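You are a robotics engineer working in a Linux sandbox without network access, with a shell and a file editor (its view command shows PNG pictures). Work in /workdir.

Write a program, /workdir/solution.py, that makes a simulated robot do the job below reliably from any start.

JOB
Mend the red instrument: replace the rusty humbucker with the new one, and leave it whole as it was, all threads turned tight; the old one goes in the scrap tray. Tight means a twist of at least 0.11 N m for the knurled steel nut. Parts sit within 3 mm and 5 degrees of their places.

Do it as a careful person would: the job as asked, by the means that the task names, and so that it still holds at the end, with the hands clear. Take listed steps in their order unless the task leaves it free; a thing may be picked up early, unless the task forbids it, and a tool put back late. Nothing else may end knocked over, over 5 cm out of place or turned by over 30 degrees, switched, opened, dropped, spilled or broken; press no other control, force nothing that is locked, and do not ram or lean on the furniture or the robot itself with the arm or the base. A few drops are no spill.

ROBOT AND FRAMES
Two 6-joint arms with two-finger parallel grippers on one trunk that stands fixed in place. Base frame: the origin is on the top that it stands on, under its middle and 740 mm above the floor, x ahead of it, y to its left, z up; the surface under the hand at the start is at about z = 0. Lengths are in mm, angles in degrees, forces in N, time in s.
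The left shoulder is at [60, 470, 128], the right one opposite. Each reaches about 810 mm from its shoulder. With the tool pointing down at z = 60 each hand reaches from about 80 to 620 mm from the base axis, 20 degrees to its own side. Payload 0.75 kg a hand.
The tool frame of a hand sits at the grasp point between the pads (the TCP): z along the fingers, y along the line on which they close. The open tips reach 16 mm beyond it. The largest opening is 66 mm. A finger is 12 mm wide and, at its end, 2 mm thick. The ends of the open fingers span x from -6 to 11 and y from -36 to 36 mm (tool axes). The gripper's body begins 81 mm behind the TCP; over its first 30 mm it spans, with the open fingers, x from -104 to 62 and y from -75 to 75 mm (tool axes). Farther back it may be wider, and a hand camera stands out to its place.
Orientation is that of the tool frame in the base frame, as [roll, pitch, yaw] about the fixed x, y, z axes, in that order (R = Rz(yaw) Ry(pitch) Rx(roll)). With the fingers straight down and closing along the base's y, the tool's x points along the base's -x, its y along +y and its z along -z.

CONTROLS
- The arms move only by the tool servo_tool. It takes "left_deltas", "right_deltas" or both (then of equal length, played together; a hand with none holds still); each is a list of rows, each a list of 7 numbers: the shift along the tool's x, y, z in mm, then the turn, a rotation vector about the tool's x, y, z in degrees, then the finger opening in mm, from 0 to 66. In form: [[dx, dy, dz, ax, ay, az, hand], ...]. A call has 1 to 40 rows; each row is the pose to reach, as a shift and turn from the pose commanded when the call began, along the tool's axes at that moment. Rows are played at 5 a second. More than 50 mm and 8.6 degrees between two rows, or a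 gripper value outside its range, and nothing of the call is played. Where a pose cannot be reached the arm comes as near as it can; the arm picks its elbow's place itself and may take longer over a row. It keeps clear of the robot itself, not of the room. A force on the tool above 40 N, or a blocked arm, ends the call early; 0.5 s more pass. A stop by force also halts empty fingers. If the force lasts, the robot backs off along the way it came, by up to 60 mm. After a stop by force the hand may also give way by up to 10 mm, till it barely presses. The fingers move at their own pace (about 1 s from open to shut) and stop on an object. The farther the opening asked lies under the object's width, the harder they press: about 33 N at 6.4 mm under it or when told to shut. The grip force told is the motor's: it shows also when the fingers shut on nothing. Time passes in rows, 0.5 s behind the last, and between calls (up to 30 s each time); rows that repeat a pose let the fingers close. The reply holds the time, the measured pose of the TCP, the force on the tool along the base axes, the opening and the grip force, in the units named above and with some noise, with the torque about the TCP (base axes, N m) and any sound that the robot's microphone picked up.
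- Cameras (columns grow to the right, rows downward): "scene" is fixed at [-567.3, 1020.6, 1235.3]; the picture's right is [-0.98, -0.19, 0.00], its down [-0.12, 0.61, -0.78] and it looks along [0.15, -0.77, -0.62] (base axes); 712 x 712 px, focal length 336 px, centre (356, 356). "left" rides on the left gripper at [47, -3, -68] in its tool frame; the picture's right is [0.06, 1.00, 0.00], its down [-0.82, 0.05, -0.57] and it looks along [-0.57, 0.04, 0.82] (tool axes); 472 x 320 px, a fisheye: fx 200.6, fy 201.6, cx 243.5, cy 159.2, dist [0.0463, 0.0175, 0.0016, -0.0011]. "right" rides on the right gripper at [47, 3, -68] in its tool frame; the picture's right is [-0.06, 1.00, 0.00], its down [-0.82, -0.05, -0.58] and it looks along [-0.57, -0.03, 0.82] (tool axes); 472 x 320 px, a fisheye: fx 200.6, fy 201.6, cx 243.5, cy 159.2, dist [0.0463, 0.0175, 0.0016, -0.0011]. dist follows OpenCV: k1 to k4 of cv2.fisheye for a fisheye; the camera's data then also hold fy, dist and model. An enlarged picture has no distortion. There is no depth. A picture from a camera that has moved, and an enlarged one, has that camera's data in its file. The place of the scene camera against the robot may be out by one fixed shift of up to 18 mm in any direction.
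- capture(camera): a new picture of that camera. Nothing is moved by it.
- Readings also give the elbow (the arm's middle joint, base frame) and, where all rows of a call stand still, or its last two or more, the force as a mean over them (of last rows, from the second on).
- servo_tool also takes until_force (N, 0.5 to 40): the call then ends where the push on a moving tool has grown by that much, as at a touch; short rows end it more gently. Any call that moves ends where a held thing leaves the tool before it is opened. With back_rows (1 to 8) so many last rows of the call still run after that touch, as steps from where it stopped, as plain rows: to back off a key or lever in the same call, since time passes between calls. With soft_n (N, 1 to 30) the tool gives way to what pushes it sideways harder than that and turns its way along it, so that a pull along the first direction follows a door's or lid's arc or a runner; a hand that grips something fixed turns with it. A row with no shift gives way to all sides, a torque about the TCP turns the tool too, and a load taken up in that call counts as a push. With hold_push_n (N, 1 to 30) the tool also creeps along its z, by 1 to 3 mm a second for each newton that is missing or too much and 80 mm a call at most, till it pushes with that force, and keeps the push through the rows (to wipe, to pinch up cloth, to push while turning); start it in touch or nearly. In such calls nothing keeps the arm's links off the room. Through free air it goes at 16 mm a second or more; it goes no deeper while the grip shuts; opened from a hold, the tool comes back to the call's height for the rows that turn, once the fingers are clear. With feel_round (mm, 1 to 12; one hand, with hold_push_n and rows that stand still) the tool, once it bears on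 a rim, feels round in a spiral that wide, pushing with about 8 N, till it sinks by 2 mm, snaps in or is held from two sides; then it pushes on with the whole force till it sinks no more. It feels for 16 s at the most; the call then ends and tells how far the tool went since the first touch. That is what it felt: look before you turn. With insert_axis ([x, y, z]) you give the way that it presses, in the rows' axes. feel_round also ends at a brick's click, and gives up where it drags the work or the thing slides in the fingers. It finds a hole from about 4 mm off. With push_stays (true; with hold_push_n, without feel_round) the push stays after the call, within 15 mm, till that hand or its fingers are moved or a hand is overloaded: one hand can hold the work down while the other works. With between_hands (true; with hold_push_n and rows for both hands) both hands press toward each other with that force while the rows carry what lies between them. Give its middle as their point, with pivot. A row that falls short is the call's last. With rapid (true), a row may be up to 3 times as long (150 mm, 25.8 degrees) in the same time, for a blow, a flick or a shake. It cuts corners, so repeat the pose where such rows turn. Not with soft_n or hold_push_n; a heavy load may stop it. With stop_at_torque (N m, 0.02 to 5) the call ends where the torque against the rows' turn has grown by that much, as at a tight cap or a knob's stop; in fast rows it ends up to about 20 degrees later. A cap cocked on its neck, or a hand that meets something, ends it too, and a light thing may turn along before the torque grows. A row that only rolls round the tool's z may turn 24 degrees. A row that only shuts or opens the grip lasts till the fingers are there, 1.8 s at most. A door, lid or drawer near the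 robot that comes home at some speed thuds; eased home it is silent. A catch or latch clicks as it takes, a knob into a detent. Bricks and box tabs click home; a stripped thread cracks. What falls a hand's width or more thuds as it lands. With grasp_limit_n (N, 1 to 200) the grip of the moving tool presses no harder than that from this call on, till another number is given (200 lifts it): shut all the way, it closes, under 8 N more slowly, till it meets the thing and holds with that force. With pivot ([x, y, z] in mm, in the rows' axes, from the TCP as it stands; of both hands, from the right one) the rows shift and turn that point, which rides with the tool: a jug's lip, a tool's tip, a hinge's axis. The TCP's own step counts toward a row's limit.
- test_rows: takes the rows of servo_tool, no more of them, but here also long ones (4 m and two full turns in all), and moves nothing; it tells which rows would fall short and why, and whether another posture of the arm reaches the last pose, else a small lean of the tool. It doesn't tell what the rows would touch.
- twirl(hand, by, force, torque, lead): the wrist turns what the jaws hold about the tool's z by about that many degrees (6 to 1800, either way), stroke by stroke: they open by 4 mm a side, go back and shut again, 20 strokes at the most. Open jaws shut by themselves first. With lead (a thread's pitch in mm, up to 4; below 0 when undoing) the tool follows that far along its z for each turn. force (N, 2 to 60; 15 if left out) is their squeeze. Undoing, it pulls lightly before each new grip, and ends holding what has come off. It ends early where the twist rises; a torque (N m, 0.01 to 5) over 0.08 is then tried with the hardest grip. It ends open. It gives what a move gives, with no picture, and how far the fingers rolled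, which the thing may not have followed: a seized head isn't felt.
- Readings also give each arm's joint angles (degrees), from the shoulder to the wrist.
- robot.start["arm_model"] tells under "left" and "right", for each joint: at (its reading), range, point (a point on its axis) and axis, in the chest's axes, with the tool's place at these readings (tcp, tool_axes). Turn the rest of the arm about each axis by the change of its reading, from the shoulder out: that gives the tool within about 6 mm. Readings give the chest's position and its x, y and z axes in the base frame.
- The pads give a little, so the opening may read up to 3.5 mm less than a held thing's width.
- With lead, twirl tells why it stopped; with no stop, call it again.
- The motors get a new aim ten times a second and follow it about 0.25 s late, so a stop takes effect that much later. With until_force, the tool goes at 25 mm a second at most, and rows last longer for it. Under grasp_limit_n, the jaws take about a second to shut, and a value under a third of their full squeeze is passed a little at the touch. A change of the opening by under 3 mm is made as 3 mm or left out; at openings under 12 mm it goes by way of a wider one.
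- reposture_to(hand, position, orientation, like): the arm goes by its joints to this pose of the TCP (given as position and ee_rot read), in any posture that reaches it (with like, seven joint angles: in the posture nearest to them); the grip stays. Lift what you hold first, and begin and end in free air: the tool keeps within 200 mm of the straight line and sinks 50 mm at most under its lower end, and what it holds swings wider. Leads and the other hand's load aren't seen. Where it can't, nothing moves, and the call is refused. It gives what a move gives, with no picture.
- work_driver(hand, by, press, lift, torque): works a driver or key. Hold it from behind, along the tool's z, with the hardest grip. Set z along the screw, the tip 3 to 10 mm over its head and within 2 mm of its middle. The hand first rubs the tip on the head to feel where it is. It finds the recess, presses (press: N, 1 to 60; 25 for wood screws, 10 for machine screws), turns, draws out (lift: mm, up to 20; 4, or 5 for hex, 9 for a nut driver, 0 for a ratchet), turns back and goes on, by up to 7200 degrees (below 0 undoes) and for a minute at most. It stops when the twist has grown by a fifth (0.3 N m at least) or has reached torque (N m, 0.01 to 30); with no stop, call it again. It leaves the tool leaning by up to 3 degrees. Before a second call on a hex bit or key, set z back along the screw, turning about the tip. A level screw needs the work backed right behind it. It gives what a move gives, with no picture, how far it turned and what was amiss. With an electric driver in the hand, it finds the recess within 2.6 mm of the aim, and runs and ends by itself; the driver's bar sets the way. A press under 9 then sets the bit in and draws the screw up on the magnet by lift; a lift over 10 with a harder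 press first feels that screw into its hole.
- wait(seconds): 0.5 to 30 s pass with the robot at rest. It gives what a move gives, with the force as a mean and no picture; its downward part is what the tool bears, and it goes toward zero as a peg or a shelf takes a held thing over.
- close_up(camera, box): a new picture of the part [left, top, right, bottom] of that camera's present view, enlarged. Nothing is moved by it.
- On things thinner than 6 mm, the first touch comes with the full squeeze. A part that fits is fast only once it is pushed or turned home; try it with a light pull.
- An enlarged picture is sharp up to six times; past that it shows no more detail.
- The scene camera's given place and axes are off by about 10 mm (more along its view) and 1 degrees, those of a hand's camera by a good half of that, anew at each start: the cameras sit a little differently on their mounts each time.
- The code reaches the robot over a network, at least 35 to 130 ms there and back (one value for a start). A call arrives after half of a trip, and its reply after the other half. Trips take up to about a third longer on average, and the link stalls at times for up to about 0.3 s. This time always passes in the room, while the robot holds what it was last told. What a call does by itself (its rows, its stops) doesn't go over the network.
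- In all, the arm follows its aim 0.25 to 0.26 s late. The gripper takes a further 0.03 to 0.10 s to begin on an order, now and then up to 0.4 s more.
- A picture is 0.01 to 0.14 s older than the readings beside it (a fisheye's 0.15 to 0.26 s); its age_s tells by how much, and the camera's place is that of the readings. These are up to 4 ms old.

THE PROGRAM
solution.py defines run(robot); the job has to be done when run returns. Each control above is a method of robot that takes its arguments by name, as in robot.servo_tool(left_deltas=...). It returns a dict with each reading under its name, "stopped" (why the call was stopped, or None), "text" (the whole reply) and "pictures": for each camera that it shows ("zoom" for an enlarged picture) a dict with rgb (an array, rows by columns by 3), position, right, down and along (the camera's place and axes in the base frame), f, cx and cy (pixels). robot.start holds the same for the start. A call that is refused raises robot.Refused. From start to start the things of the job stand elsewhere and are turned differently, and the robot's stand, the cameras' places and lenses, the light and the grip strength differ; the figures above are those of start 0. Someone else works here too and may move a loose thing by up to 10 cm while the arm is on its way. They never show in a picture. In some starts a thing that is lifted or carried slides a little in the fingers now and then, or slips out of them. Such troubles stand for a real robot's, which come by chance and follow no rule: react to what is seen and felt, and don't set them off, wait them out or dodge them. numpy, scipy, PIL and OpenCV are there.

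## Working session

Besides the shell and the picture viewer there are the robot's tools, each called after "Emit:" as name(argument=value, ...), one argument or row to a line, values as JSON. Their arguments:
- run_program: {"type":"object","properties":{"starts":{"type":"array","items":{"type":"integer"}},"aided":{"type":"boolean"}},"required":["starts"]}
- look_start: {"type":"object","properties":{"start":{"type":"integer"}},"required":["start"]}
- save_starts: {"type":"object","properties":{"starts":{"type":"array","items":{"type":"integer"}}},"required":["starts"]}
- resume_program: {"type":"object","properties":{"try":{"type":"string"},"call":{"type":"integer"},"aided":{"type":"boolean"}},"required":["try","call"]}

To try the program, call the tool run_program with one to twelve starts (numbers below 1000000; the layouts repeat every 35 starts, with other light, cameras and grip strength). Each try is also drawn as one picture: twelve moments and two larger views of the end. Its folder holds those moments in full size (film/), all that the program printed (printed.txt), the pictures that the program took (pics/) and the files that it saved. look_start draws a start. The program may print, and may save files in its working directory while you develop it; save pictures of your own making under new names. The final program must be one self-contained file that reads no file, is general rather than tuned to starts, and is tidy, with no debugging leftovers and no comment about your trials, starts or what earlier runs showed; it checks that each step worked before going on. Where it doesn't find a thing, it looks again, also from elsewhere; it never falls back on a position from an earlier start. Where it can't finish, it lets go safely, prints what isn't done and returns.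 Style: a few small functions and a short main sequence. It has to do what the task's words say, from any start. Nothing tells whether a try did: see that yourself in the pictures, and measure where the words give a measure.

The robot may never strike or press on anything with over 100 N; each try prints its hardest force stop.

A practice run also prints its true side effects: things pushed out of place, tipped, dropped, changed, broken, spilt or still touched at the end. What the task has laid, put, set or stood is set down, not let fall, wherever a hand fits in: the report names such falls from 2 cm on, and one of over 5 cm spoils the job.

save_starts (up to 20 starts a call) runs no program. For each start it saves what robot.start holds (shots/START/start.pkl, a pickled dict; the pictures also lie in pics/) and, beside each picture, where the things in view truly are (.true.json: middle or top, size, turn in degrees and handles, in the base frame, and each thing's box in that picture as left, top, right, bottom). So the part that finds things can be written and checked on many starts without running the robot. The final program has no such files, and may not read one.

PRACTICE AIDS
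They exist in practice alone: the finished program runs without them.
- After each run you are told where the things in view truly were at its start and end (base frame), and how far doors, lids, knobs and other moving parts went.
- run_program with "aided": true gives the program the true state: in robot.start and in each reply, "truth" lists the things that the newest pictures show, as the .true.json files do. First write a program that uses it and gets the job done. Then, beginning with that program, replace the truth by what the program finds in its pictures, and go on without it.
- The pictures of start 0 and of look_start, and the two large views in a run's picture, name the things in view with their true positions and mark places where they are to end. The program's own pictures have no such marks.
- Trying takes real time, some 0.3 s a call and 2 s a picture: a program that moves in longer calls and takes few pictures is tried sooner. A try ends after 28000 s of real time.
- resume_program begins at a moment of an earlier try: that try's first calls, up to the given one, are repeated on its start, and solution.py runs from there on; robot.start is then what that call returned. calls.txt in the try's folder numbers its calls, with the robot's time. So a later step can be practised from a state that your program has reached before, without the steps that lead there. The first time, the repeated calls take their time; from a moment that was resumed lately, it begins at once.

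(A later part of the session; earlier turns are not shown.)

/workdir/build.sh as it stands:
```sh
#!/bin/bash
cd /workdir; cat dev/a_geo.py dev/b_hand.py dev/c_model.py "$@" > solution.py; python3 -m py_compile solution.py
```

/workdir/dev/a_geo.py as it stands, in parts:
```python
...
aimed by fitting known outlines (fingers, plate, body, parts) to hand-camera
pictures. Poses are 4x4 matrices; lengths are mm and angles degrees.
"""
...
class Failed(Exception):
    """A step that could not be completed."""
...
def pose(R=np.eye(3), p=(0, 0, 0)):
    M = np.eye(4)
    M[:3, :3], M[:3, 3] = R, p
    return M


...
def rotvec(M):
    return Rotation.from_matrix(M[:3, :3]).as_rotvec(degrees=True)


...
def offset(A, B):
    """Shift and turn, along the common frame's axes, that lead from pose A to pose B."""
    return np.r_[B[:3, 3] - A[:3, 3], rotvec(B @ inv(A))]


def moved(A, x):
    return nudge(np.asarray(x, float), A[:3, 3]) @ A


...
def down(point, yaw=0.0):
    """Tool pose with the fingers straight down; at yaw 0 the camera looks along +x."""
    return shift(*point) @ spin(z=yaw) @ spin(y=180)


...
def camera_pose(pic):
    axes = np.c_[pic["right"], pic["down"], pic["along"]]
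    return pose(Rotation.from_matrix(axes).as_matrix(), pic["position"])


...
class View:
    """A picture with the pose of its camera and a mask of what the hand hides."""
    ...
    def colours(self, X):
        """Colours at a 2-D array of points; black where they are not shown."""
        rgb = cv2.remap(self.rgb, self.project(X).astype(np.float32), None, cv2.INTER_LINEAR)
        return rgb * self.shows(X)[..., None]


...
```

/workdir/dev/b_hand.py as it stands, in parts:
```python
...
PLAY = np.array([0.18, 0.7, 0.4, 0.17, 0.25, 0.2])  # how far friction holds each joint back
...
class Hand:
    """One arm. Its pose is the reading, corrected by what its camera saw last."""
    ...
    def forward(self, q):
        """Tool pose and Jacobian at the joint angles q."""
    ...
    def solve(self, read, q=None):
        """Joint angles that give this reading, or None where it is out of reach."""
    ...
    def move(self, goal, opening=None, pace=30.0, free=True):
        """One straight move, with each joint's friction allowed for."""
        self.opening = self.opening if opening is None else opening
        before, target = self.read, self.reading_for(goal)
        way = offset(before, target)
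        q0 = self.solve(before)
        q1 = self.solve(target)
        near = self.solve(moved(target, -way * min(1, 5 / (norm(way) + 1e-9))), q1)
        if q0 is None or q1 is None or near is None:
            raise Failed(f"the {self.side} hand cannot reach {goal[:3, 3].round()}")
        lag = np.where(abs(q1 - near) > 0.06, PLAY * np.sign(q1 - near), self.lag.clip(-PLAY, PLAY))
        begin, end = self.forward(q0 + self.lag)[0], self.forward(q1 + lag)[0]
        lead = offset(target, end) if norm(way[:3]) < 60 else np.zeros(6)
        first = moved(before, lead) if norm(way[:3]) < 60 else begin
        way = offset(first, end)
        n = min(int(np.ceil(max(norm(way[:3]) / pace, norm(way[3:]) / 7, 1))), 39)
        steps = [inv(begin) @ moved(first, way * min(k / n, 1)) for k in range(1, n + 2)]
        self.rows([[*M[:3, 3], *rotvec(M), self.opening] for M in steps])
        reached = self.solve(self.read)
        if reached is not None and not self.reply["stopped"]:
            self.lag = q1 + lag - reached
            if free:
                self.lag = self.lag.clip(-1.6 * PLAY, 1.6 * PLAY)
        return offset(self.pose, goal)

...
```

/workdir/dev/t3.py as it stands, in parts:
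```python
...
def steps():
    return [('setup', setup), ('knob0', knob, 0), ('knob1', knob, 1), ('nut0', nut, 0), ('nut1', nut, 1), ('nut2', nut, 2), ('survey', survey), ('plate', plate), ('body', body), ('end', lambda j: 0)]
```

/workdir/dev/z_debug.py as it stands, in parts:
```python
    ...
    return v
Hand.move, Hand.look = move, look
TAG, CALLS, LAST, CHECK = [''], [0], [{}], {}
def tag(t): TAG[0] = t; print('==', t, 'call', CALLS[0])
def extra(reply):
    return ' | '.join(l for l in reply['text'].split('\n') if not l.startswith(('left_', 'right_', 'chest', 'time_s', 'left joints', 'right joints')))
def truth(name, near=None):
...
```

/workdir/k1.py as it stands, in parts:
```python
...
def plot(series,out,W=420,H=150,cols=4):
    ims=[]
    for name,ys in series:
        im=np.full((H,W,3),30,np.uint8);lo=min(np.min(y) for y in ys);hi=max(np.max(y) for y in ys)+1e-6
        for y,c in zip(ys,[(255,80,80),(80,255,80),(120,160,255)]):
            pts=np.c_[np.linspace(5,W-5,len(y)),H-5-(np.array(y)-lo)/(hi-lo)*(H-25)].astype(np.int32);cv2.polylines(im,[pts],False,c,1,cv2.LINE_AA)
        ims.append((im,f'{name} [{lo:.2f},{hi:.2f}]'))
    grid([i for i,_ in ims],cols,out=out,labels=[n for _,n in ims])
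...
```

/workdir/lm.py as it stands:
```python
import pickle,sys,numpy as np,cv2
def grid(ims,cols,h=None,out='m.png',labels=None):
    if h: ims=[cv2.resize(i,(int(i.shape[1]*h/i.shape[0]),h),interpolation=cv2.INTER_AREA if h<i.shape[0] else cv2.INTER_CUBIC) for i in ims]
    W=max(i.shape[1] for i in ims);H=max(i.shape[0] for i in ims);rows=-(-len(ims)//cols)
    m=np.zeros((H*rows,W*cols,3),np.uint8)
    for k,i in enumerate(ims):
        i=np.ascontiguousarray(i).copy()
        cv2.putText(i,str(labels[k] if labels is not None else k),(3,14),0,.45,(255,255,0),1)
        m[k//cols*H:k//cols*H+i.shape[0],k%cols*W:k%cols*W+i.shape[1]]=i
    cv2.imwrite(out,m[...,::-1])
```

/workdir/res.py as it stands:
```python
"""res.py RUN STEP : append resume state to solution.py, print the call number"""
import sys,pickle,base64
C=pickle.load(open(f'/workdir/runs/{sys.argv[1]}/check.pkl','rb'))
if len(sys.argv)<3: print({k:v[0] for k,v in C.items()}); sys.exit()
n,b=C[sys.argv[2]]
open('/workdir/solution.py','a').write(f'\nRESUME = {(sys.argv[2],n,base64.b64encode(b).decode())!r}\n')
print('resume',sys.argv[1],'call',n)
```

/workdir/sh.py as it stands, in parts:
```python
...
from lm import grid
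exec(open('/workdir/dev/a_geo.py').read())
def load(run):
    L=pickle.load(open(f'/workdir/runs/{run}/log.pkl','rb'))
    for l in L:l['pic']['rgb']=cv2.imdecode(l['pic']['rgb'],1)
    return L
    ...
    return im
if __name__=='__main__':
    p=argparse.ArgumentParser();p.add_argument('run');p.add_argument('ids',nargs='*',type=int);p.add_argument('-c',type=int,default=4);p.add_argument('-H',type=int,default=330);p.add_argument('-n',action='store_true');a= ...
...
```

```bash
cd /workdir
cat > top.py <<'EOF'
import pickle,sys,cv2,numpy as np
exec(open('/workdir/dev/a_geo.py').read())
from lm import grid
def ortho(v,z,x0=0,x1=560,y0=-520,y1=380,s=1):
    X,Y=np.meshgrid(np.arange(x1,x0,-s),np.arange(y1,y0,-s),indexing='ij')
    im=v.colours(np.dstack([X,Y,0*X+z])).astype(np.uint8).copy()
    for x in range(0,600,100):
        for y in range(-500,400,100):
            p=(int((y1-y)/s),int((x1-x)/s)); cv2.drawMarker(im,p,(0,255,0),0,6); 
            if x==100 or y==0: cv2.putText(im,f'{x},{y}',p,0,.3,(0,255,0))
    return im
if __name__=='__main__':
    ims=[]
    for n in sys.argv[1:]:
        s=pickle.load(open(f'shots/{n}/start.pkl','rb'))
        for c in ('left','right'):
            p=s['pictures'][c]; ims.append(ortho(View(p,camera_pose(p)),0,s=1.2))
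    grid(ims,2)
EOF
python3 top.py 18 27
```

```text
(no output)
```

View /workdir/m.png

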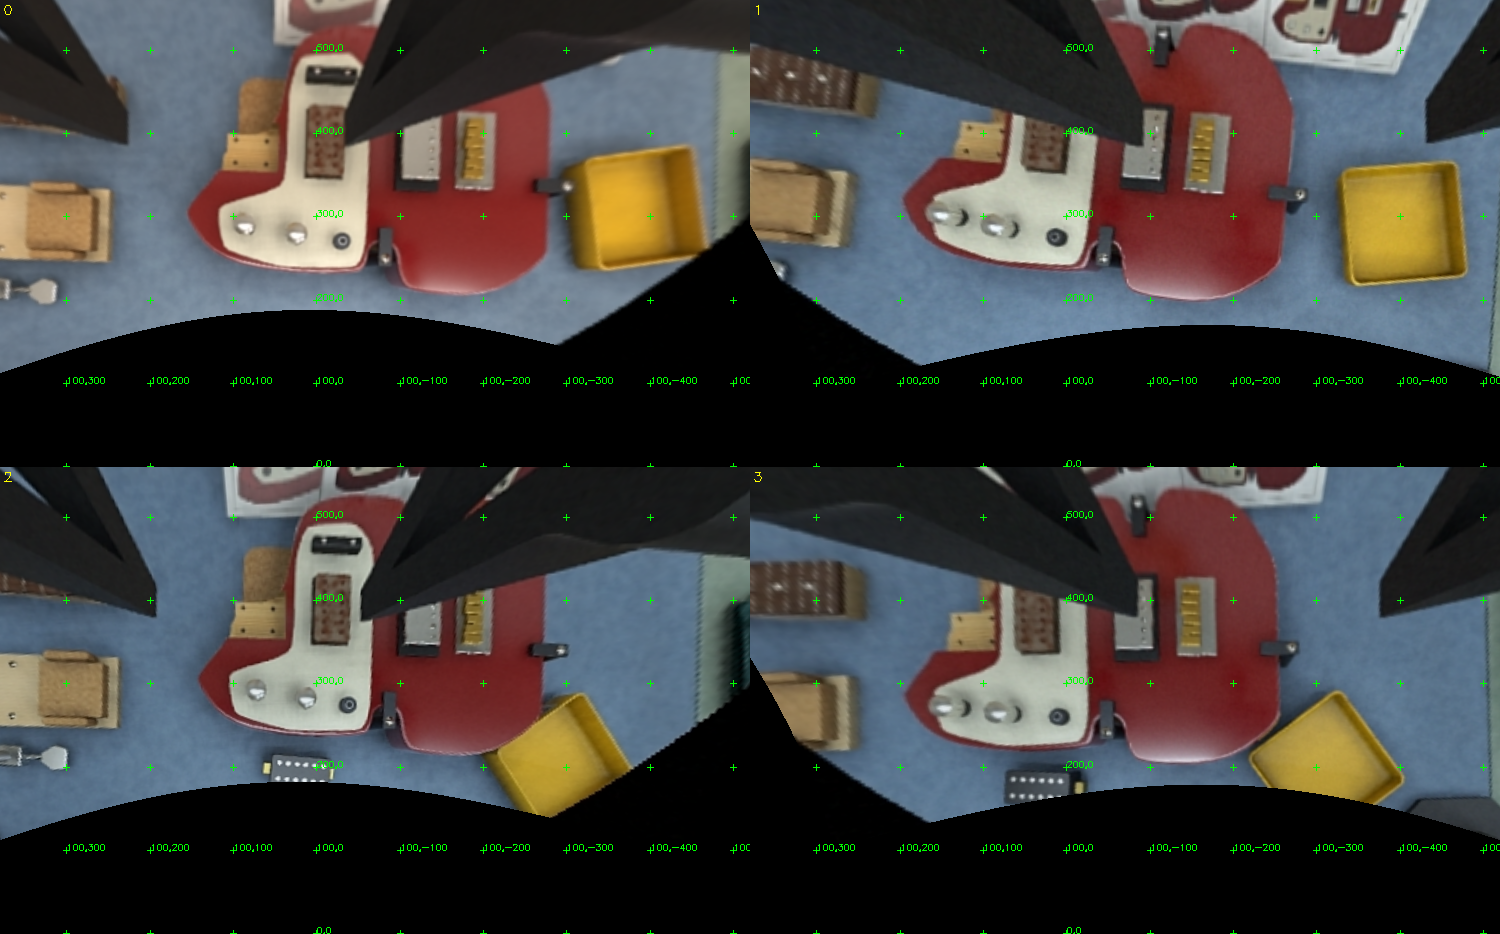

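```bash
cd /workdir && sed -i 's/^SPOTS = .*/SPOTS = [(190, 130), (225, 165), (260, 185), (190, 200), (300, 185)]/' dev/t3.py && python3 - <<'EOF'
import re
p='dev/b_hand.py';s=open(p).read()
s=s.replace('''        reached = self.solve(self.read)
''','''        if "out of reach" in self.reply["text"]:
            raise Failed(f"the {self.side} hand fell short of {goal[:3, 3].round()}")
        reached = self.solve(self.read)
''')
open(p,'w').write(s)
EOF
./build.sh dev/t3.py dev/z_debug.py
```

```text
(no output)
```

Emit:
run_program(
  starts=[3],
  aided=true,
)

```text
start 3: the program ran to its end; ended at 398 s after 330 calls; force stops 7, the hardest at 56 N; side effects: none; picture: runs/017_start3/film.png
truly, at the start (base frame, mm): new humbucker middle [237.0, -276.0, 14.0], turned 84.0 degrees; scratch plate middle [349.0, 17.0, 58.0], turned -90.0 degrees; knurled steel nut middle [277.0, 65.0, 56.0], turned -90.0 degrees; knurled steel nut middle [270.0, 15.0, 56.0], turned -90.0 degrees; knurled steel nut middle [266.0, -33.0, 56.0], turned -90.0 degrees; dome knob middle [277.0, 65.0, 71.0], turned -90.0 degrees; dome knob middle [270.0, 15.0, 71.0], turned -90.0 degrees; rusty humbucker middle [366.0, -13.0, 50.0], turned -90.0 degrees; scrap tray top [375.0, -360.0, 4.0], turned -89.0 degrees; scrap tray middle [375.0, -360.0, 15.0], turned -89.0 degrees; leaflet middle [620.0, -174.0, 133.0], turned -87.0 degrees; bass tuner middle [202.0, 325.0, 28.0], turned -92.0 degrees
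truly, at the end (base frame, mm): new humbucker middle [237.0, -276.0, 14.0], turned 84.0 degrees; scratch plate middle [349.0, 17.0, 58.0], turned -90.0 degrees; knurled steel nut middle [277.0, 65.0, 61.0], turned 71.0 degrees; knurled steel nut middle [270.0, 15.0, 59.0], turned 170.0 degrees; knurled steel nut middle [266.0, -33.0, 61.0], turned 63.0 degrees; dome knob middle [190.0, 201.0, 9.0], turned -88.0 degrees; dome knob middle [299.0, 182.0, 9.0], turned -89.0 degrees; rusty humbucker middle [366.0, -12.0, 50.0], turned -90.0 degrees; scrap tray top [375.0, -360.0, 4.0], turned -89.0 degrees; leaflet middle [620.0, -174.0, 133.0], turned -87.0 degrees; scrap tray middle [375.0, -360.0, 15.0], turned -89.0 degrees; bass tuner middle [202.0, 325.0, 28.0], turned -92.0 degrees
.4 0.1 0.1] F [-2.4, -3.3, -0.8] gap 66.0 c294 stops so far: 6, the hardest at 56 N
   fit plate_model #[68] share 0.90 d [ 1.99 -1.52 -0.99] [-2.02 -2.31  1.94]
11.2
  l move [425.    1.8  74.5] miss [-4.7 -2.8  0.7] [-0.1  0.1 -0.3] F [1.6, 1.7, -4.8] gap 11.2 c299 stops so far: 6, the hardest at 56 N
[([348.0, 18.0, 60.0], -90.0, 1, [50.0, 71.0])]
  l move [425.    1.8  79.5] miss [-4.8 -2.9  3.6] [-0.3  0.1 -0.2] F [3.7, -2.5, -4.2] gap 11.2 c301 stops so far: 6, the hardest at 56 N
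[([348.0, 18.0, 62.0], -90.0, 1, [51.0, 73.0])]
  l move [425.    1.8  84.5] miss [-4.5 -2.9  4.5] [-0.5  0.1  0.2] F [2.5, 0.3, -6.1] gap 11.2 c303 stops so far: 6, the hardest at 56 N
[([348.0, 18.0, 64.0], -90.0, 2, [51.0, 77.0])]
  l move [425.    1.8  89.5] miss [-4.6 -3.1  7.2] [-0.6  0.2  0.4] F [4.8, -2.3, -6.9] gap 11.6 c305 stops so far: 6, the hardest at 56 N
[([348.0, 18.0, 65.0], -90.0, 3, [50.0, 80.0])]
  l move [425.    1.8  94.5] miss [-4.4 -3.3  8.9] [-0.9  0.3  0.8] F [5.3, -3.0, -8.5] gap 11.6 c307 stops so far: 6, the hardest at 56 N
[([348.0, 18.0, 67.0], -90.0, 5, [50.0, 84.0])]
  l move [425.    1.8 104.5] miss [-4.4 -4.  16.4] [-1.5  0.1  0.8] F [7.4, -6.1, -21.1] gap 11.6 c309 stops so far: 6, the hardest at 56 N
[([348.0, 18.0, 68.0], -90.0, 5, [50.0, 86.0])]
  l move [425.    1.8 114.5] miss [-4.6 -6.6 21.7] [-2.4 -0.9  0. ] F [9.5, -7.9, -20.6] gap 11.6 c311 stops so far: 6, the hardest at 56 N
[([348.0, 18.0, 68.0], -89.0, 5, [50.0, 86.0])]
  l move [425.    1.8 124.5] miss [-5.1 -8.1 27. ] [-2.9 -1.4  0.1] F [11.1, -8.8, -19.5] gap 11.2 c313 stops so far: 6, the hardest at 56 N
[([348.0, 18.0, 68.0], -89.0, 5, [50.0, 86.0])]
  l move [385.  231.8 144.5] miss [-42.4 219.4  45.7] [-1.1 -1.2 -0.2] F [-8.4, 6.4, -0.3] gap 0.0 c316 stops so far: 7, the hardest at 56 N | stopped in row 2 (left hand): the force on the tool passed its limit at 40 N (the readings are from after the stop); the commanded pose is now the measured one
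[([349.0, 17.0, 58.0], -90.0, 0, [50.0, 67.0])]
== body call 317
  r move [300. -60. 200.] miss [ 0.6 -0.6  1.8] [0.5 0.2 0.1] F [-4.1, -8.3, -3.3] gap 66.0 c318 stops so far: 7, the hardest at 56 N
  r move [330. -20. 160.] miss [-3.4  0.1  2.7] [ 0.6 -0.3  0.2] F [-5.6, -8.7, -3.4] gap 66.0 c322 stops so far: 7, the hardest at 56 N
  r move [270. -10. 130.] miss [-29.6   8.8 -12.5] [-1.   2.   4.3] F [9.1, 5.5, 12.5] gap 66.0 c326 stops so far: 7, the hardest at 56 N
FAILED body the right hand fell short of [350. -20. 120.]
```

```bash
cd /workdir && sed -i 's/if not l.startswith((/if not l.startswith(("stops so far", /' dev/z_debug.py && awk '/== nut0/,/== survey/' runs/017_start3/printed.txt | sed 's/stops so far[^|]*//' | cut -c1-230 | head -70
```

```text
== nut0 call 65
  l move [277.  65. 116.] miss [ 2.1  2.8 -4. ] [-0.   0.5  0.5] F [-2.7, 6.5, -1.7] gap 27.9 c66 
   fit plate_model #[17] share 1.00 d [0.83 0.45 0.7 ] [ 0.13  0.2  -0.2 ]
  l move [277.  65.  86.] miss [-0.1  0.3 -4.9] [ 0.3  0.2 -0.2] F [-0.2, -1.2, 3.2] gap 27.9 c68 
  l move [277.  65.  86.] miss [-0.  -0.  -2.9] [ 0.1  0.1 -0.2] F [-0.7, 1.1, 2.4] gap 27.9 c69 
   fit plate_model #[18] share 1.00 d [-0.35  0.43 -0.6 ] [-0.03  0.08 -0.3 ]
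  l move [277.  65.  70.] miss [-0.8  2.  -4.6] [0.7 0.4 0.1] F [0.1, -1.8, 3.2] gap 27.9 c72 
  l move [277.  65.  70.] miss [-0.3  1.2 -4. ] [0.4 0.2 0.1] F [-0.4, 1.5, 0.4] gap 27.9 c73 
  l move [277.  65.  70.] miss [-0.8  1.  -3. ] [0.3 0.3 0.1] F [0.2, 0.7, 2.4] gap 27.9 c74 
  l move [277.  65.  70.] miss [-0.8  0.9 -2.8] [0.3 0.2 0.1] F [-0.1, 0.5, 2.0] gap 27.9 c75 
  l move [277.  65.  70.] miss [-0.7  0.9 -2.7] [0.3 0.2 0.1] F [-0.6, -0.5, 1.3] gap 27.9 c76 
  l move [277.  65.  70.] miss [-0.7  0.8 -2.5] [0.3 0.2 0.1] F [0.5, 0.7, 1.8] gap 27.9 c77 
  l move [277.  65.  70.] miss [-0.5  0.7 -2.2] [0.2 0.2 0.1] F [-0.3, 0.2, 1.4] gap 27.9 c78 
  l move [277.  65.  70.] miss [-0.5  0.7 -2.1] [0.2 0.2 0.1] F [0.0, -0.6, 2.1] gap 27.9 c79 
turned 15.6 [276.86  63.62  73.68] 164.2 [-0.3, 1.3, -0.2] [-0.19, -0.09, -0.07]
  l move [276.9  63.6  78.7] miss [ 0.2 -0.7  3.1] [-0.4 -0.2 -0.3] F [1.8, -1.5, -20.6] gap 15.6 c104 
  l move [276.7  64.3  80.6] miss [ 0.  -0.5  3.9] [-0.2 -0.1 -0.1] F [2.3, -2.6, -22.7] gap 15.6 c105 
  l move [276.7  64.8  81.7] miss [-0.3  0.9 -1.7] [ 0.1  0.  -0. ] F [0.9, -2.3, -18.1] gap 5.8 c106 
  l move [277.   63.9  88.4] miss [-0.1  0.   5. ] [-0.1 -0.   0. ] F [1.7, -1.9, -33.1] gap 5.8 c107 
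  l move [277.1  63.9  88.4] miss [0. 0. 5.] [ 0.  0. -0.] F [0.7, -1.3, -33.6] gap 5.8 c108 
  l move [277.1  63.9 103.4] miss [-0.1  0.  20. ] [-0.5 -0.3  0.1] F [3.0, -2.9, 5.7] gap 5.8 c109 | stopped in row 2 (left hand): the force on the tool passed its limit at 55 N (the readings are from after the stop); the command
[([277.0, 65.0, 61.0], 71.0, 0, [57.0, 65.0])]
   fit plate_model #[22] share 0.97 d [ 0.12  0.12 -0.08] [-0.31  0.22 -0.19]
  l move [190. 130. 116.] miss [-82.2  64.7  32.6] [ 1.7  1.1 -0.4] F [-1.8, 4.1, -3.3] gap 5.1 c114 | stopped in row 3 (left hand): the force on the tool passed its limit at 40 N (the readings are from after the stop); the comman
  l move [190. 130.  36.] miss [-76.8  60.2 -46.8] [ 5.2  3.5 -1.9] F [-1.5, 4.7, 0.2] gap 0.0 c115 | stopped in row 3 (left hand): the force on the tool passed its limit at 44 N (the readings are from after the stop); the command
  l move [190. 130.  36.] miss [-3.9  4.5  0.6] [0.3 0.4 0.3] F [1.6, -6.1, -1.1] gap 0.0 c116 
  l move [190. 130.  36.] miss [-1.4  0.7  1.6] [ 0.1 -0.1  0.1] F [1.5, -7.2, -2.1] gap 0.0 c117 
  l move [190. 130.  28.] miss [-1.2  1.1  2.7] [-0.2  0.2  0.1] F [0.5, -1.0, 3.2] gap 0.0 c118 
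  l move [190. 130.  26.] miss [-0.6  0.2  1.9] [-0.1  0.1  0. ] F [1.9, -3.9, -1.7] gap 0.0 c119 
  l move [190. 130.  24.] miss [-0.8  0.7 -0.1] [-0.   0.2  0. ] F [2.0, -3.4, -0.6] gap 0.0 c120 
  l move [190. 130.  22.] miss [-0.3  0.6  2.3] [-0.   0.   0.1] F [-0.9, 1.9, 1.9] gap 0.0 c121 
  l move [190. 130.  20.] miss [-0.1  0.1  0.6] [-0.2 -0.1  0. ] F [1.5, -4.2, -1.7] gap 0.0 c122 
  l move [190. 130.  18.] miss [-1.   1.9 -1.8] [ 0.4  0.1 -0.1] F [0.7, -4.0, -0.5] gap 0.0 c123 
  l move [190. 130.  16.] miss [-0.8  1.3  0.6] [ 0.1  0.  -0.1] F [-1.1, 1.0, 11.5] gap 0.0 c124 
  l move [190. 130.  14.] miss [-0.8  1.3 -1.4] [ 0.1  0.  -0.1] F [0.1, 0.4, 12.2] gap 0.0 c125 
  l move [190. 130.  12.] miss [-0.7  1.3 -3.4] [ 0.3  0.  -0.1] F [-0.9, 1.8, 19.6] gap 0.0 c126 
  l move [190. 130.  46.] miss [-1.8  5.8 -9.3] [0.8 0.4 0. ] F [0.1, 0.0, -3.9] gap 32.0 c129 
  l move [190. 130. 116.] miss [ 0.3  3.2 -6.5] [1.  0.3 0.2] F [-0.3, -0.6, -3.9] gap 32.0 c131 
== nut1 call 131
  l move [270.  15. 116.] miss [-2.2  1.2 -6.6] [0.6 0.1 0.2] F [-3.7, 8.2, -2.2] gap 27.9 c132 
   fit plate_model #[26] share 0.89 d [-0.48 -0.92 -0.  ] [ 0.19 -0.55  0.97]
  l move [270.  15.  86.] miss [ 0.4  2.3 -6.6] [0.6 0.4 0.4] F [0.9, -1.1, 1.8] gap 27.9 c134 
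  l move [270.  15.  86.] miss [-1.5  1.3 -4.7] [0.4 0.3 0.1] F [0.4, -0.7, 2.0] gap 27.9 c135 
  l move [270.  15.  86.] miss [ 0.1  0.5 -0.7] [ 0.3  0.2 -0. ] F [0.9, -1.7, 3.0] gap 27.9 c136 
   fit plate_model #[27] share 0.88 d [-0.47 -0.22 -0.14] [-0.01  0.11 -0.52]
  l move [270.  15.  70.] miss [ 1.   1.  -2.7] [0.2 0.1 0.4] F [0.1, -2.2, 2.3] gap 27.9 c139 
  l move [270.  15.  70.] miss [ 0.2  0.9 -1.8] [0.2 0.2 0.1] F [0.2, -1.7, 2.5] gap 27.9 c140 
  l move [270.  15.  70.] miss [-0.4  0.5 -0. ] [ 0. -0.  0.] F [-2.3, 4.7, 0.8] gap 27.9 c141 
  l move [270.  15.  70.] miss [-0.2  0.3  0.3] [ 0.  -0.  -0.2] F [4.3, -10.3, 0.3] gap 27.9 c142 
turned 0.0 [280.7   20.73  78.1 ] 164.0 [0.1, -1.5, 0.3] [-0.02, 0.02, 0.02]
  l move [280.7  20.7  83.1] miss [-0.5  1.6 -2.3] [-0.1 -0.  -0.2] F [-1.1, 3.7, -0.3] gap 0.0 c167 
  l move [281.2  19.1  90.4] miss [0.4 0.5 0. ] [-0.1 -0.1 -0.1] F [-2.5, 5.2, -2.4] gap 0.0 c168 
  l move [280.8  18.6  95.4] miss [-0.5  0.4  1.9] [ 0.  -0.1  0. ] F [-1.2, 0.8, -1.9] gap 0.0 c169 
  l move [281.3  18.2  98.5] miss [ 0.1 -0.2  1.4] [-0.2 -0.   0. ] F [-1.7, 3.5, -2.2] gap 0.0 c170 
  l move [281.2  18.4 102.1] miss [-0.5  0.9  0.6] [ 0.  0. -0.] F [-0.5, 1.6, -1.2] gap 0.0 c171 
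  l move [281.7  17.5 121.5] miss [-0.3  0.8  3.9] [-0.3 -0.1 -0.2] F [-0.1, 2.7, -3.1] gap 0.0 c172 
[([270.0, 15.0, 59.0], 169.0, 0, [55.0, 63.0])]
   fit plate_model #[31] share 1.00 d [0.63 0.45 0.28] [ 0.03 -0.01  0.54]
  l move [225. 165. 116.] miss [1.7 0.8 6.6] [-0.3 -0.2  0.1] F [2.7, -6.0, 0.4] gap 0.0 c177 
  l move [225. 165.  36.] miss [-0.7  0.   3.6] [-0.2 -0.   0.3] F [-0.1, -0.4, 2.5] gap 0.0 c178 
  l move [225. 165.  36.] miss [ 0.8 -1.   3.3] [-0.3 -0.2 -0.1] F [2.7, -5.4, -2.9] gap 0.0 c179 
  l move [225. 165.  36.] miss [ 1.2 -1.   3.1] [-0.3 -0.2  0.4] F [-0.5, 0.1, -2.6] gap 0.0 c180 
  l move [225. 165.  36.] miss [-0.3 -1.7  2.9] [-0.3 -0.2  0.1] F [-1.3, 0.2, -3.2] gap 0.0 c181 
  l move [225. 165.  28.] miss [ 1.2 -1.9  5.3] [-0.7 -0.4 -0. ] F [-0.5, -0.7, 2.9] gap 0.0 c182 
  l move [225. 165.  26.] miss [ 0.  -1.5  3.2] [-0.5 -0.   0.1] F [0.5, -1.2, -3.0] gap 0.0 c183 
  l move [225. 165.  24.] miss [-0.6 -0.2  1. ] [-0.2  0.1  0.1] F [0.2, -0.9, -0.9] gap 0.0 c184 
  l move [225. 165.  22.] miss [-0.1 -1.1  1.6] [ 0.3 -0.   0.1] F [1.5, -4.5, 0.7] gap 0.0 c185 
  l move [225. 165.  20.] miss [ 1.  -2.3  4.4] [-0.8 -0.2  0.2] F [-3.2, 7.3, 4.5] gap 0.0 c186 
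  l move [225. 165.  18.] miss [-0.2 -0.7  2.5] [-0.1 -0.3 -0.4] F [-0.6, -0.1, -2.7] gap 0.0 c187 
  l move [225. 165.  16.] miss [-0.6  0.6  0.4] [0.  0.3 0.1] F [0.3, 0.8, -0.2] gap 0.0 c188 
```

```bash
cd /workdir && python3 - <<'EOF'
p='dev/z_debug.py';s=open(p).read()
s=s.replace('''Hand.move, Hand.look = move, look
''','''_rows = Hand.rows
def rows(self, r, **k):
    import sys
    out = _rows(self, r, **k)
    if sys._getframe(1).f_code.co_name != 'move':
        print(f'  {self.side[0]} {sys._getframe(1).f_code.co_name} at {self.pose[:3, 3].round(1)} j6 {self.joints[5]} F {out[self.side + "_ft_force"]} T {out[self.side + "_wrist_torque"]} gap {self.gap} c{CALLS[0]}', extra(out))
    return out
Hand.move, Hand.look, Hand.rows = move, look, rows
''')
open(p,'w').write(s)
EOF
cp dev/t3.py dev/t5.py; cat >> dev/t5.py <<'EOF'
def park(*a): pass
def steps():
    return [('nut1', nut, 1)]
EOF
./build.sh dev/t5.py dev/z_debug.py; python3 res.py 017_start3 nut1; grep -c . runs/017_start3/calls.txt; sed -n 128,133p runs/017_start3/calls.txt
```

```text
resume 017_start3 call 131
330
128 161.1 s servo_tool
129 162.3 s servo_tool
130 162.4 s close_up
131 163.8 s servo_tool
132 165.6 s servo_tool
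133 165.7 s close_up
```

Emit:
resume_program(
  try="017_start3",
  call=131,
  aided=true,
)

```text
start 3: the program ran to its end; ended at 238 s after 44 calls; force stops 5, the hardest at 56 N; side effects: none; picture: runs/018_start3/film.png
truly, at the start (base frame, mm): new humbucker middle [237.0, -276.0, 14.0], turned 84.0 degrees; scratch plate middle [349.0, 17.0, 58.0], turned -90.0 degrees; knurled steel nut middle [277.0, 65.0, 56.0], turned -90.0 degrees; knurled steel nut middle [270.0, 15.0, 56.0], turned -90.0 degrees; knurled steel nut middle [266.0, -33.0, 56.0], turned -90.0 degrees; dome knob middle [277.0, 65.0, 71.0], turned -90.0 degrees; dome knob middle [270.0, 15.0, 71.0], turned -90.0 degrees; rusty humbucker middle [366.0, -13.0, 50.0], turned -90.0 degrees; scrap tray top [375.0, -360.0, 4.0], turned -89.0 degrees; scrap tray middle [375.0, -360.0, 15.0], turned -89.0 degrees; leaflet middle [620.0, -174.0, 133.0], turned -87.0 degrees; bass tuner middle [202.0, 325.0, 28.0], turned -92.0 degrees
truly, at the end (base frame, mm): new humbucker middle [237.0, -276.0, 14.0], turned 84.0 degrees; scratch plate middle [349.0, 17.0, 58.0], turned -90.0 degrees; knurled steel nut middle [270.0, 15.0, 61.0], turned 66.0 degrees; knurled steel nut middle [266.0, -33.0, 56.0], turned -90.0 degrees; dome knob middle [190.0, 201.0, 9.0], turned -88.0 degrees; dome knob middle [299.0, 182.0, 9.0], turned -89.0 degrees; rusty humbucker middle [366.0, -13.0, 50.0], turned -90.0 degrees; scrap tray top [375.0, -360.0, 4.0], turned -89.0 degrees; scrap tray middle [375.0, -360.0, 15.0], turned -89.0 degrees; bass tuner middle [202.0, 325.0, 28.0], turned -92.0 degrees; leaflet middle [620.0, -174.0, 133.0], turned -87.0 degrees; folded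 teal t-shirt middle [324.0, -648.0, 31.0], turned -89.0 degrees; folded teal t-shirt middle [327.0, -644.0, 10.0], turned -91.0 degrees
1, 0.9] T [0.18, 0.08, -0.02] gap 27.5 c151 
  l grip at [270.2  15.   68.8] j6 -164.7 F [0.6, -2.7, 0.5] T [0.1, 0.01, 0.02] gap 16.0 c152 
  l roll at [270.1  14.7  69.5] j6 164.4 F [-2.0, 4.3, 0.6] T [-0.24, 0.04, -0.01] gap 15.6 c153 
  l grip at [270.1  14.7  69.5] j6 164.8 F [-0.7, 1.0, 0.1] T [-0.05, -0.04, -0.02] gap 27.9 c154 
  l roll at [270.1  16.4  68.7] j6 -164.6 F [-1.3, 1.7, 0.1] T [0.0, -0.05, -0.01] gap 27.9 c155 
  l grip at [269.2  16.   68.7] j6 -164.7 F [0.8, -2.3, 1.8] T [0.19, 0.02, 0.03] gap 16.0 c156 
  l roll at [269.6  16.2  69.4] j6 164.3 F [-2.4, 3.0, 0.2] T [-0.2, -0.05, -0.02] gap 16.0 c157 
  l grip at [269.4  16.6  69.6] j6 164.6 F [-2.0, 5.7, -0.8] T [-0.17, -0.08, -0.02] gap 27.9 c158 
  l roll at [269.5  16.4  69.7] j6 -164.7 F [-0.3, 0.0, -0.1] T [0.16, 0.01, 0.03] gap 27.9 c159 
  l grip at [269.8  15.3  69.4] j6 -164.8 F [1.2, -1.4, -0.5] T [-0.01, -0.04, 0.03] gap 16.3 c160 
  l roll at [269.9  14.9  70. ] j6 164.5 F [-0.4, 0.7, 0.2] T [-0.13, 0.03, 0.0] gap 15.6 c161 
  l grip at [269.7  15.4  70.1] j6 164.8 F [0.1, 2.1, -0.1] T [-0.1, -0.03, -0.01] gap 27.9 c162 
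  l roll at [270.1  15.4  70.1] j6 -164.7 F [-0.8, 1.6, -0.5] T [-0.13, -0.09, 0.0] gap 27.9 c163 
  l grip at [269.9  15.3  70.1] j6 -164.8 F [-1.0, 2.0, -0.2] T [-0.09, -0.07, 0.01] gap 16.0 c164 
  l roll at [269.8  15.   70.8] j6 164.3 F [-0.6, 2.0, 0.5] T [-0.22, -0.06, -0.06] gap 15.6 c165 
turned 15.6 [269.84  14.99  70.76] 164.3 [-0.6, 2.0, 0.5] [-0.22, -0.06, -0.06]
  l move [269.8  15.   75.8] miss [ 0.  -0.1  5. ] [-0.  -0.  -0.4] F [4.6, -9.7, -13.4] gap 15.6 c166 
  l move [269.8  15.1  75.8] miss [0.  0.  4.9] [-0.  -0.  -0.3] F [1.4, -5.0, -15.1] gap 15.6 c167 
  l move [269.8  15.1  75.9] miss [ 0.  -0.   4.9] [ 0.1  0.  -0.2] F [3.7, -8.2, -15.1] gap 15.6 c168 
  l move [269.8  15.1  76. ] miss [ 0.  -0.1  4.9] [-0.  -0.  -0.1] F [4.1, -9.7, -13.6] gap 15.6 c169 
  l move [269.8  15.2  76.1] miss [0.  0.  4.9] [-0.  -0.  -0.1] F [3.2, -8.2, -13.9] gap 15.6 c170 
  l move [269.8  15.2  91.2] miss [ 0.  -1.4 13.4] [-0.8 -0.4 -0.1] F [3.6, -8.6, -21.6] gap 16.0 c171 
  l roll at [272.8  17.9  86.1] j6 104.1 F [-0.6, 3.3, -0.4] T [-0.24, 0.03, -0.11] gap 5.8 c172 stopped in row 5 (left hand): the force on the tool passed its limit at 40 N (the readings are from after the stop); the commanded pose is now the measured one
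[([270.0, 15.0, 61.0], 66.0, 0, [57.0, 65.0])]
   fit plate_model #[5] share 1.00 d [ 0.27  0.46 -0.18] [-0.11  0.03 -0.02]
```

```bash
cd /workdir && grep -o 'c[0-9]* stops so far[^|]*' runs/017_start3/printed.txt | awk '{k=$5; if(k!=p) print; p=k}'; sed -n 142,168p runs/017_start3/calls.txt | tr '\n' ';'; echo; head -22 runs/018_start3/printed.txt | cut -c1-200;  awk '/== nut2/,/== survey/' runs/017_start3/printed.txt | sed 's/stops so far[^|]*//' | cut -c1-230 | head -24
```

```text
c109 stops so far: 1, the hardest at 55 N 
c114 stops so far: 2, the hardest at 55 N 
c115 stops so far: 3, the hardest at 55 N 
c129 stops so far: 4, the hardest at 56 N
c193 stops so far: 5, the hardest at 56 N
c255 stops so far: 6, the hardest at 56 N
c316 stops so far: 7, the hardest at 56 N 
142 174.0 s servo_tool;143 174.1 s close_up;144 176.7 s servo_tool;145 178.1 s servo_tool;146 181.7 s servo_tool;147 182.9 s servo_tool;148 186.6 s servo_tool;149 187.9 s servo_tool;150 191.6 s servo_tool;151 192.8 s servo_tool;152 196.4 s servo_tool;153 197.6 s servo_tool;154 201.2 s servo_tool;155 202.4 s servo_tool;156 206.0 s servo_tool;157 207.2 s servo_tool;158 210.8 s servo_tool;159 212.0 s servo_tool;160 215.6 s servo_tool;161 216.8 s servo_tool;162 218.4 s servo_tool;163 219.8 s servo_tool;164 221.6 s servo_tool;165 223.0 s servo_tool;166 226.6 s servo_tool;167 227.8 s servo_tool;168 229.1 s servo_tool;
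== nut1 call 131
  l move [270.  15. 116.] miss [-2.   1.2 -6.6] [0.6 0.1 0.2] F [-4.0, 8.2, -2.1] gap 27.9 c132 
   fit plate_model #[0] share 0.89 d [-0.7  -0.9  -0.04] [ 0.17 -0.57  0.96]
  l move [270.  15.  86.] miss [ 0.5  2.2 -7.1] [0.6 0.3 0.2] F [0.8, -1.1, 3.0] gap 27.9 c134 
  l move [270.  15.  86.] miss [-0.6  2.3 -4.8] [0.7 0.3 0.2] F [0.2, -1.4, 2.8] gap 27.9 c135 
  l move [270.  15.  86.] miss [-1.   0.9 -1.9] [ 0.3  0.1 -0. ] F [-0.4, 2.1, -0.2] gap 27.9 c136 
  l move [270.  15.  86.] miss [ 0.4  1.4 -1.8] [0.2 0.2 0.1] F [0.5, -1.6, 2.4] gap 27.9 c137 
  l move [270.  15.  86.] miss [0.1 0.9 0.5] [-0.   0.   0.1] F [-1.1, 3.2, 1.4] gap 27.9 c138 
   fit plate_model #[1] share 0.87 d [-0.19 -0.11 -0.16] [-0.01  0.13 -0.45]
  l move [270.  15.  70.] miss [ 0.2 -0.4 -1.2] [ 0.3 -0.   0.1] F [0.7, -1.8, 1.5] gap 27.9 c141 
  l roll at [269.8  16.   68.3] j6 -164.8 F [-0.9, -0.1, 1.9] T [0.16, 0.01, 0.02] gap 27.9 c143 
  l grip at [269.6  15.5  68.2] j6 -165.0 F [-1.0, 4.1, 1.8] T [0.0, -0.06, -0.01] gap 16.0 c144 
  l roll at [269.8  15.6  68.7] j6 164.4 F [-0.7, 1.9, 0.5] T [-0.21, 0.02, -0.05] gap 16.0 c145 
  l grip at [269.8  15.6  68.7] j6 164.8 F [0.2, -0.5, 0.8] T [0.09, 0.03, -0.01] gap 27.9 c146 
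  l roll at [270.5  15.5  68.6] j6 -164.4 F [0.8, 0.0, 1.2] T [0.1, 0.0, 0.0] gap 27.9 c147 
  l grip at [270.   15.3  68.4] j6 -164.8 F [0.7, -2.4, 2.4] T [0.19, 0.09, 0.06] gap 15.6 c148 
  l roll at [269.8  15.2  68.9] j6 164.2 F [-2.0, 3.9, -0.2] T [-0.25, -0.2, -0.1] gap 15.6 c149 
  l grip at [269.9  15.2  68.9] j6 164.6 F [-0.8, 1.3, 0.0] T [-0.06, -0.02, 0.02] gap 27.5 c150 
  l roll at [270.5  15.2  68.9] j6 -164.3 F [2.3, -4.1, 0.9] T [0.18, 0.08, -0.02] gap 27.5 c151 
  l grip at [270.2  15.   68.8] j6 -164.7 F [0.6, -2.7, 0.5] T [0.1, 0.01, 0.02] gap 16.0 c152 
  l roll at [270.1  14.7  69.5] j6 164.4 F [-2.0, 4.3, 0.6] T [-0.24, 0.04, -0.01] gap 15.6 c153 
  l grip at [270.1  14.7  69.5] j6 164.8 F [-0.7, 1.0, 0.1] T [-0.05, -0.04, -0.02] gap 27.9 c154 
== nut2 call 195
  l move [266. -33. 116.] miss [ 1.3  2.6 -8.1] [0.7 0.5 0.3] F [-4.3, 10.9, -2.6] gap 27.9 c196 
   fit plate_model #[35] share 0.90 d [-1.16 -1.5  -0.23] [-0.04 -0.34  0.56]
  l move [266. -33.  86.] miss [-0.6  2.2 -7.6] [ 0.7  0.2 -0.3] F [1.5, -2.3, 3.1] gap 27.9 c198 
  l move [266. -33.  86.] miss [-1.2  0.4 -4. ] [ 0.2  0.3 -0.1] F [1.3, -2.8, 2.1] gap 27.9 c199 
  l move [266. -33.  86.] miss [-0.5  0.4 -1.9] [0.1 0.2 0.2] F [-0.5, 1.0, 2.3] gap 27.9 c200 
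   fit plate_model #[36] share 0.82 d [-0.14  0.27 -0.91] [ 0.22 -0.08 -0.53]
  l move [266. -33.  70.] miss [-0.4  0.3 -3.1] [ 0.3  0.  -0.1] F [-0.2, -1.7, 2.5] gap 27.9 c203 
  l move [266. -33.  70.] miss [ 0.6  0.2 -2. ] [0.2 0.1 0.1] F [1.6, -2.8, 3.5] gap 27.9 c204 
  l move [266. -33.  70.] miss [-0.4 -0.9 -2.1] [-0.2  0.   0.1] F [-4.9, 10.3, -1.9] gap 27.9 c205 
  l move [266. -33.  70.] miss [-0.4 -0.1 -0.8] [-0.   0.1 -0.3] F [0.5, -0.4, 2.3] gap 27.9 c206 
turned 15.6 [265.88 -32.88  70.35] 164.3 [0.6, -2.6, -1.2] [-0.02, 0.08, -0.06]
  l move [265.9 -32.9  75.4] miss [ 0.  -0.4  1.6] [-0.3 -0.1 -0.5] F [-2.5, 6.3, -22.3] gap 15.6 c231 
  l move [265.9 -32.5  78.8] miss [-0.1 -0.3  3. ] [-0.1  0.1 -0.2] F [-0.7, 4.1, -22.3] gap 15.6 c232 
  l move [266.  -32.2  80.8] miss [-0.1  0.1  3.5] [-0.1 -0.  -0.1] F [-1.8, 4.5, -22.7] gap 15.6 c233 
  l move [266.1 -32.3  82.3] miss [0.1 0.1 4.4] [0. 0. 0.] F [-0.7, 3.4, -24.2] gap 15.6 c234 
  l move [266.  -32.4  82.9] miss [0.  0.  4.9] [-0.1 -0.   0. ] F [0.7, 2.4, -21.8] gap 15.6 c235 
  l move [266.  -32.4  98. ] miss [ 0.1  0.2 -3.7] [ 0.3  0.1 -0.3] F [1.2, -5.7, 0.3] gap 0.0 c236 | stopped in row 2 (left hand): the held thing left the tool; the commanded pose is now the measured one
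[([266.0, -33.0, 61.0], 63.0, 0, [57.0, 65.0])]
   fit plate_model #[40] share 0.92 d [-0.95  0.43 -0.23] [ 0.   -0.37 -0.54]
  l move [260. 185. 116.] miss [-2.2 -0.2  0.5] [ 0.4 -0.1  0.4] F [3.7, -4.9, 0.2] gap 0.0 c241 
  l move [260. 185.  36.] miss [-2.5 -1.5 -0.3] [ 0.  -0.1 -0.1] F [0.7, 0.0, 1.8] gap 0.0 c242 
  l move [260. 185.  36.] miss [-0.1  0.2 -0.1] [ 0.  -0.1 -0.1] F [0.1, -0.3, 3.3] gap 0.0 c243 
  l move [260. 185.  28.] miss [-0.   1.1 -0.7] [ 0.  -0.1 -0.2] F [0.3, -0.4, 2.8] gap 0.0 c244 
```

```bash
cd /workdir && cat > dev/t6.py <<'EOF'
def run(robot):
    import pickle
    rng = np.random.default_rng(1)
    H = Hand(robot, 'left')
    cmd = H.read.copy()
    out = []
    def go(goal, n, hold=1, tag=''):
        nonlocal cmd
        way = offset(cmd, goal)
        S = [inv(cmd) @ moved(cmd, way * min(k / n, 1)) for k in range(1, n + 1 + hold)]
        r = H.rows([[*M[:3, 3], *rotvec(M), 30] for M in S])
        cmd = goal
        out.append(dict(tag=tag, cmd=cmd, qc=H.solve(cmd), q=H.solve(H.read), joints=H.joints, read=H.read, F=r['left_ft_force'], T=r['left_wrist_torque'], J=H.forward(H.joints)[1], text=r['text']))
    base = down((272, 20, 150))
    go(base, 15)
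    for rep in range(2):
        for z in list(range(150, 110, -2)) + list(range(110, 150, 2)):
            go(down((272, 20, z)), 1, 1, 'z')
    for x in list(range(0, 12)) + list(range(12, -12, -1)) + list(range(-12, 1)):
        go(down((272 + x, 20, 140)), 1, 1, 'x')
    for i in range(30):
        go(down((272 + rng.uniform(-30, 30), 20 + rng.uniform(-30, 30), 150 + rng.uniform(-30, 30))), 4, 1, 'r')
    for i in range(12):
        p = (272 + rng.uniform(-30, 30), 20 + rng.uniform(-30, 30), 150 + rng.uniform(-30, 30))
        go(down(p), 4, 1, 'pre')
        q = H.solve(cmd)
        rows = []
        for k in range(39):
            a = 1.7 * (1 - k / 45) * [1, 1, -1, -1][k % 4]
            M = inv(cmd) @ H.forward(q + a * PLAY)[0]
            rows.append([*M[:3, 3], *rotvec(M), 30])
        H.rows(rows + [[0] * 6 + [30]])
        go(cmd, 1, 1, 'deg')
    pickle.dump(out, open('out.pkl', 'wb'))
EOF
./build.sh dev/t6.py
```

```text
(no output)
```

Emit:
run_program(
  starts=[3,8],
)

```text
start 3: the program ran to its end; ended at 317 s after 196 calls; force stops 0; side effects: none; picture: runs/019_start3/film.png
truly, at the start (base frame, mm): new humbucker middle [237.0, -276.0, 14.0], turned 84.0 degrees; scratch plate middle [349.0, 17.0, 58.0], turned -90.0 degrees; knurled steel nut middle [277.0, 65.0, 56.0], turned -90.0 degrees; knurled steel nut middle [270.0, 15.0, 56.0], turned -90.0 degrees; knurled steel nut middle [266.0, -33.0, 56.0], turned -90.0 degrees; dome knob middle [277.0, 65.0, 71.0], turned -90.0 degrees; dome knob middle [270.0, 15.0, 71.0], turned -90.0 degrees; rusty humbucker middle [366.0, -13.0, 50.0], turned -90.0 degrees; scrap tray top [375.0, -360.0, 4.0], turned -89.0 degrees; scrap tray middle [375.0, -360.0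, 15.0], turned -89.0 degrees; leaflet middle [620.0, -174.0, 133.0], turned -87.0 degrees; bass tuner middle [202.0, 325.0, 28.0], turned -92.0 degrees
truly, at the end (base frame, mm): new humbucker middle [237.0, -276.0, 14.0], turned 84.0 degrees; scratch plate middle [349.0, 17.0, 58.0], turned -90.0 degrees; knurled steel nut middle [277.0, 65.0, 56.0], turned -90.0 degrees; knurled steel nut middle [270.0, 15.0, 56.0], turned -90.0 degrees; knurled steel nut middle [266.0, -33.0, 56.0], turned -90.0 degrees; dome knob middle [277.0, 65.0, 71.0], turned -90.0 degrees; dome knob middle [270.0, 15.0, 71.0], turned -90.0 degrees; rusty humbucker middle [366.0, -13.0, 50.0], turned -90.0 degrees; scrap tray top [375.0, -360.0, 4.0], turned -89.0 degrees; scrap tray middle [375.0, -360.0, 15.0], turned -89.0 degrees; leaflet middle [620.0, -174.0, 133.0], turned -87.0 degrees; bass tuner middle [202.0, 325.0, 28.0], turned -92.0 degrees

start 8: the program ran to its end; ended at 317 s after 196 calls; force stops 0; side effects: none; picture: runs/019_start8/film.png
truly, at the start (base frame, mm): new humbucker middle [78.0, -312.0, 14.0], turned -51.0 degrees; scratch plate middle [349.0, 17.0, 58.0], turned -90.0 degrees; knurled steel nut middle [277.0, 65.0, 56.0], turned -90.0 degrees; knurled steel nut middle [270.0, 15.0, 56.0], turned -90.0 degrees; knurled steel nut middle [266.0, -33.0, 56.0], turned -90.0 degrees; dome knob middle [277.0, 65.0, 71.0], turned -90.0 degrees; dome knob middle [270.0, 15.0, 71.0], turned -90.0 degrees; rusty humbucker middle [366.0, -13.0, 50.0], turned -90.0 degrees; scrap tray top [362.0, -381.0, 4.0], turned -111.0 degrees; scrap tray middle [362.0, -381.0, 15.0], turned -111.0 degrees; folded teal t-shirt middle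 [324.0, -648.0, 31.0], turned -89.0 degrees; folded teal t-shirt middle [327.0, -644.0, 10.0], turned -91.0 degrees; bass tuner middle [202.0, 325.0, 28.0], turned -92.0 degrees; leaflet middle [622.0, -113.0, 133.0], turned -89.0 degrees
truly, at the end (base frame, mm): new humbucker middle [78.0, -312.0, 14.0], turned -51.0 degrees; scratch plate middle [349.0, 17.0, 58.0], turned -90.0 degrees; knurled steel nut middle [277.0, 65.0, 56.0], turned -90.0 degrees; knurled steel nut middle [270.0, 15.0, 56.0], turned -90.0 degrees; knurled steel nut middle [266.0, -33.0, 56.0], turned -90.0 degrees; dome knob middle [277.0, 65.0, 71.0], turned -90.0 degrees; dome knob middle [270.0, 15.0, 71.0], turned -90.0 degrees; rusty humbucker middle [366.0, -13.0, 50.0], turned -90.0 degrees; scrap tray top [362.0, -381.0, 4.0], turned -111.0 degrees; scrap tray middle [362.0, -381.0, 15.0], turned -111.0 degrees; bass tuner middle [202.0, 325.0, 28.0], turned -92.0 degrees; folded teal t-shirt middle [324.0, -648.0, 31.0], turned -89.0 degrees; leaflet middle [622.0, -113.0, 133.0], turned -89.0 degrees; folded teal t-shirt middle [327.0, -644.0, 10.0], turned -91.0 degrees
```

```bash
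cd /workdir && cat > j1.py <<'EOF'
import pickle,numpy as np,matplotlib; matplotlib.use('Agg'); import matplotlib.pyplot as plt
np.set_printoptions(precision=2,suppress=True,linewidth=200)
fig,ax=plt.subplots(4,6,figsize=(18,11))
for r,run in enumerate(['019_start3','019_start8']):
    o=pickle.load(open(f'runs/{run}/out.pkl','rb'))
    lag=np.array([e['qc']-e['q'] for e in o]);tau=np.array([e['J'].T@np.r_[e['F'],np.radians(e['T'])*1000] for e in o])/np.radians(1)/1000
    for j in range(6):
        ax[2*r,j].plot(lag[:,j],'.-',ms=3,lw=.5);ax[2*r,j].grid();ax[2*r+1,j].plot(lag[:,j],tau[:,j],'.');ax[2*r+1,j].grid()
    for e in o:
        if e['tag']=='deg': print(e['qc']-e['q'],e['cmd'][:3,3]-e['read'][:3,3],e['F'])
plt.tight_layout();plt.savefig('m.png',dpi=85)
EOF
python3 j1.py 2>&1 | tail -30
```

```text
Traceback (most recent call last):
  File "/workdir/j1.py", line 1, in <module>
    import pickle,numpy as np,matplotlib; matplotlib.use('Agg'); import matplotlib.pyplot as plt
    ^^^^^^^^^^^^^^^^^^^^^^^^^^^^^^^^^^^^
ModuleNotFoundError: No module named 'matplotlib'
```

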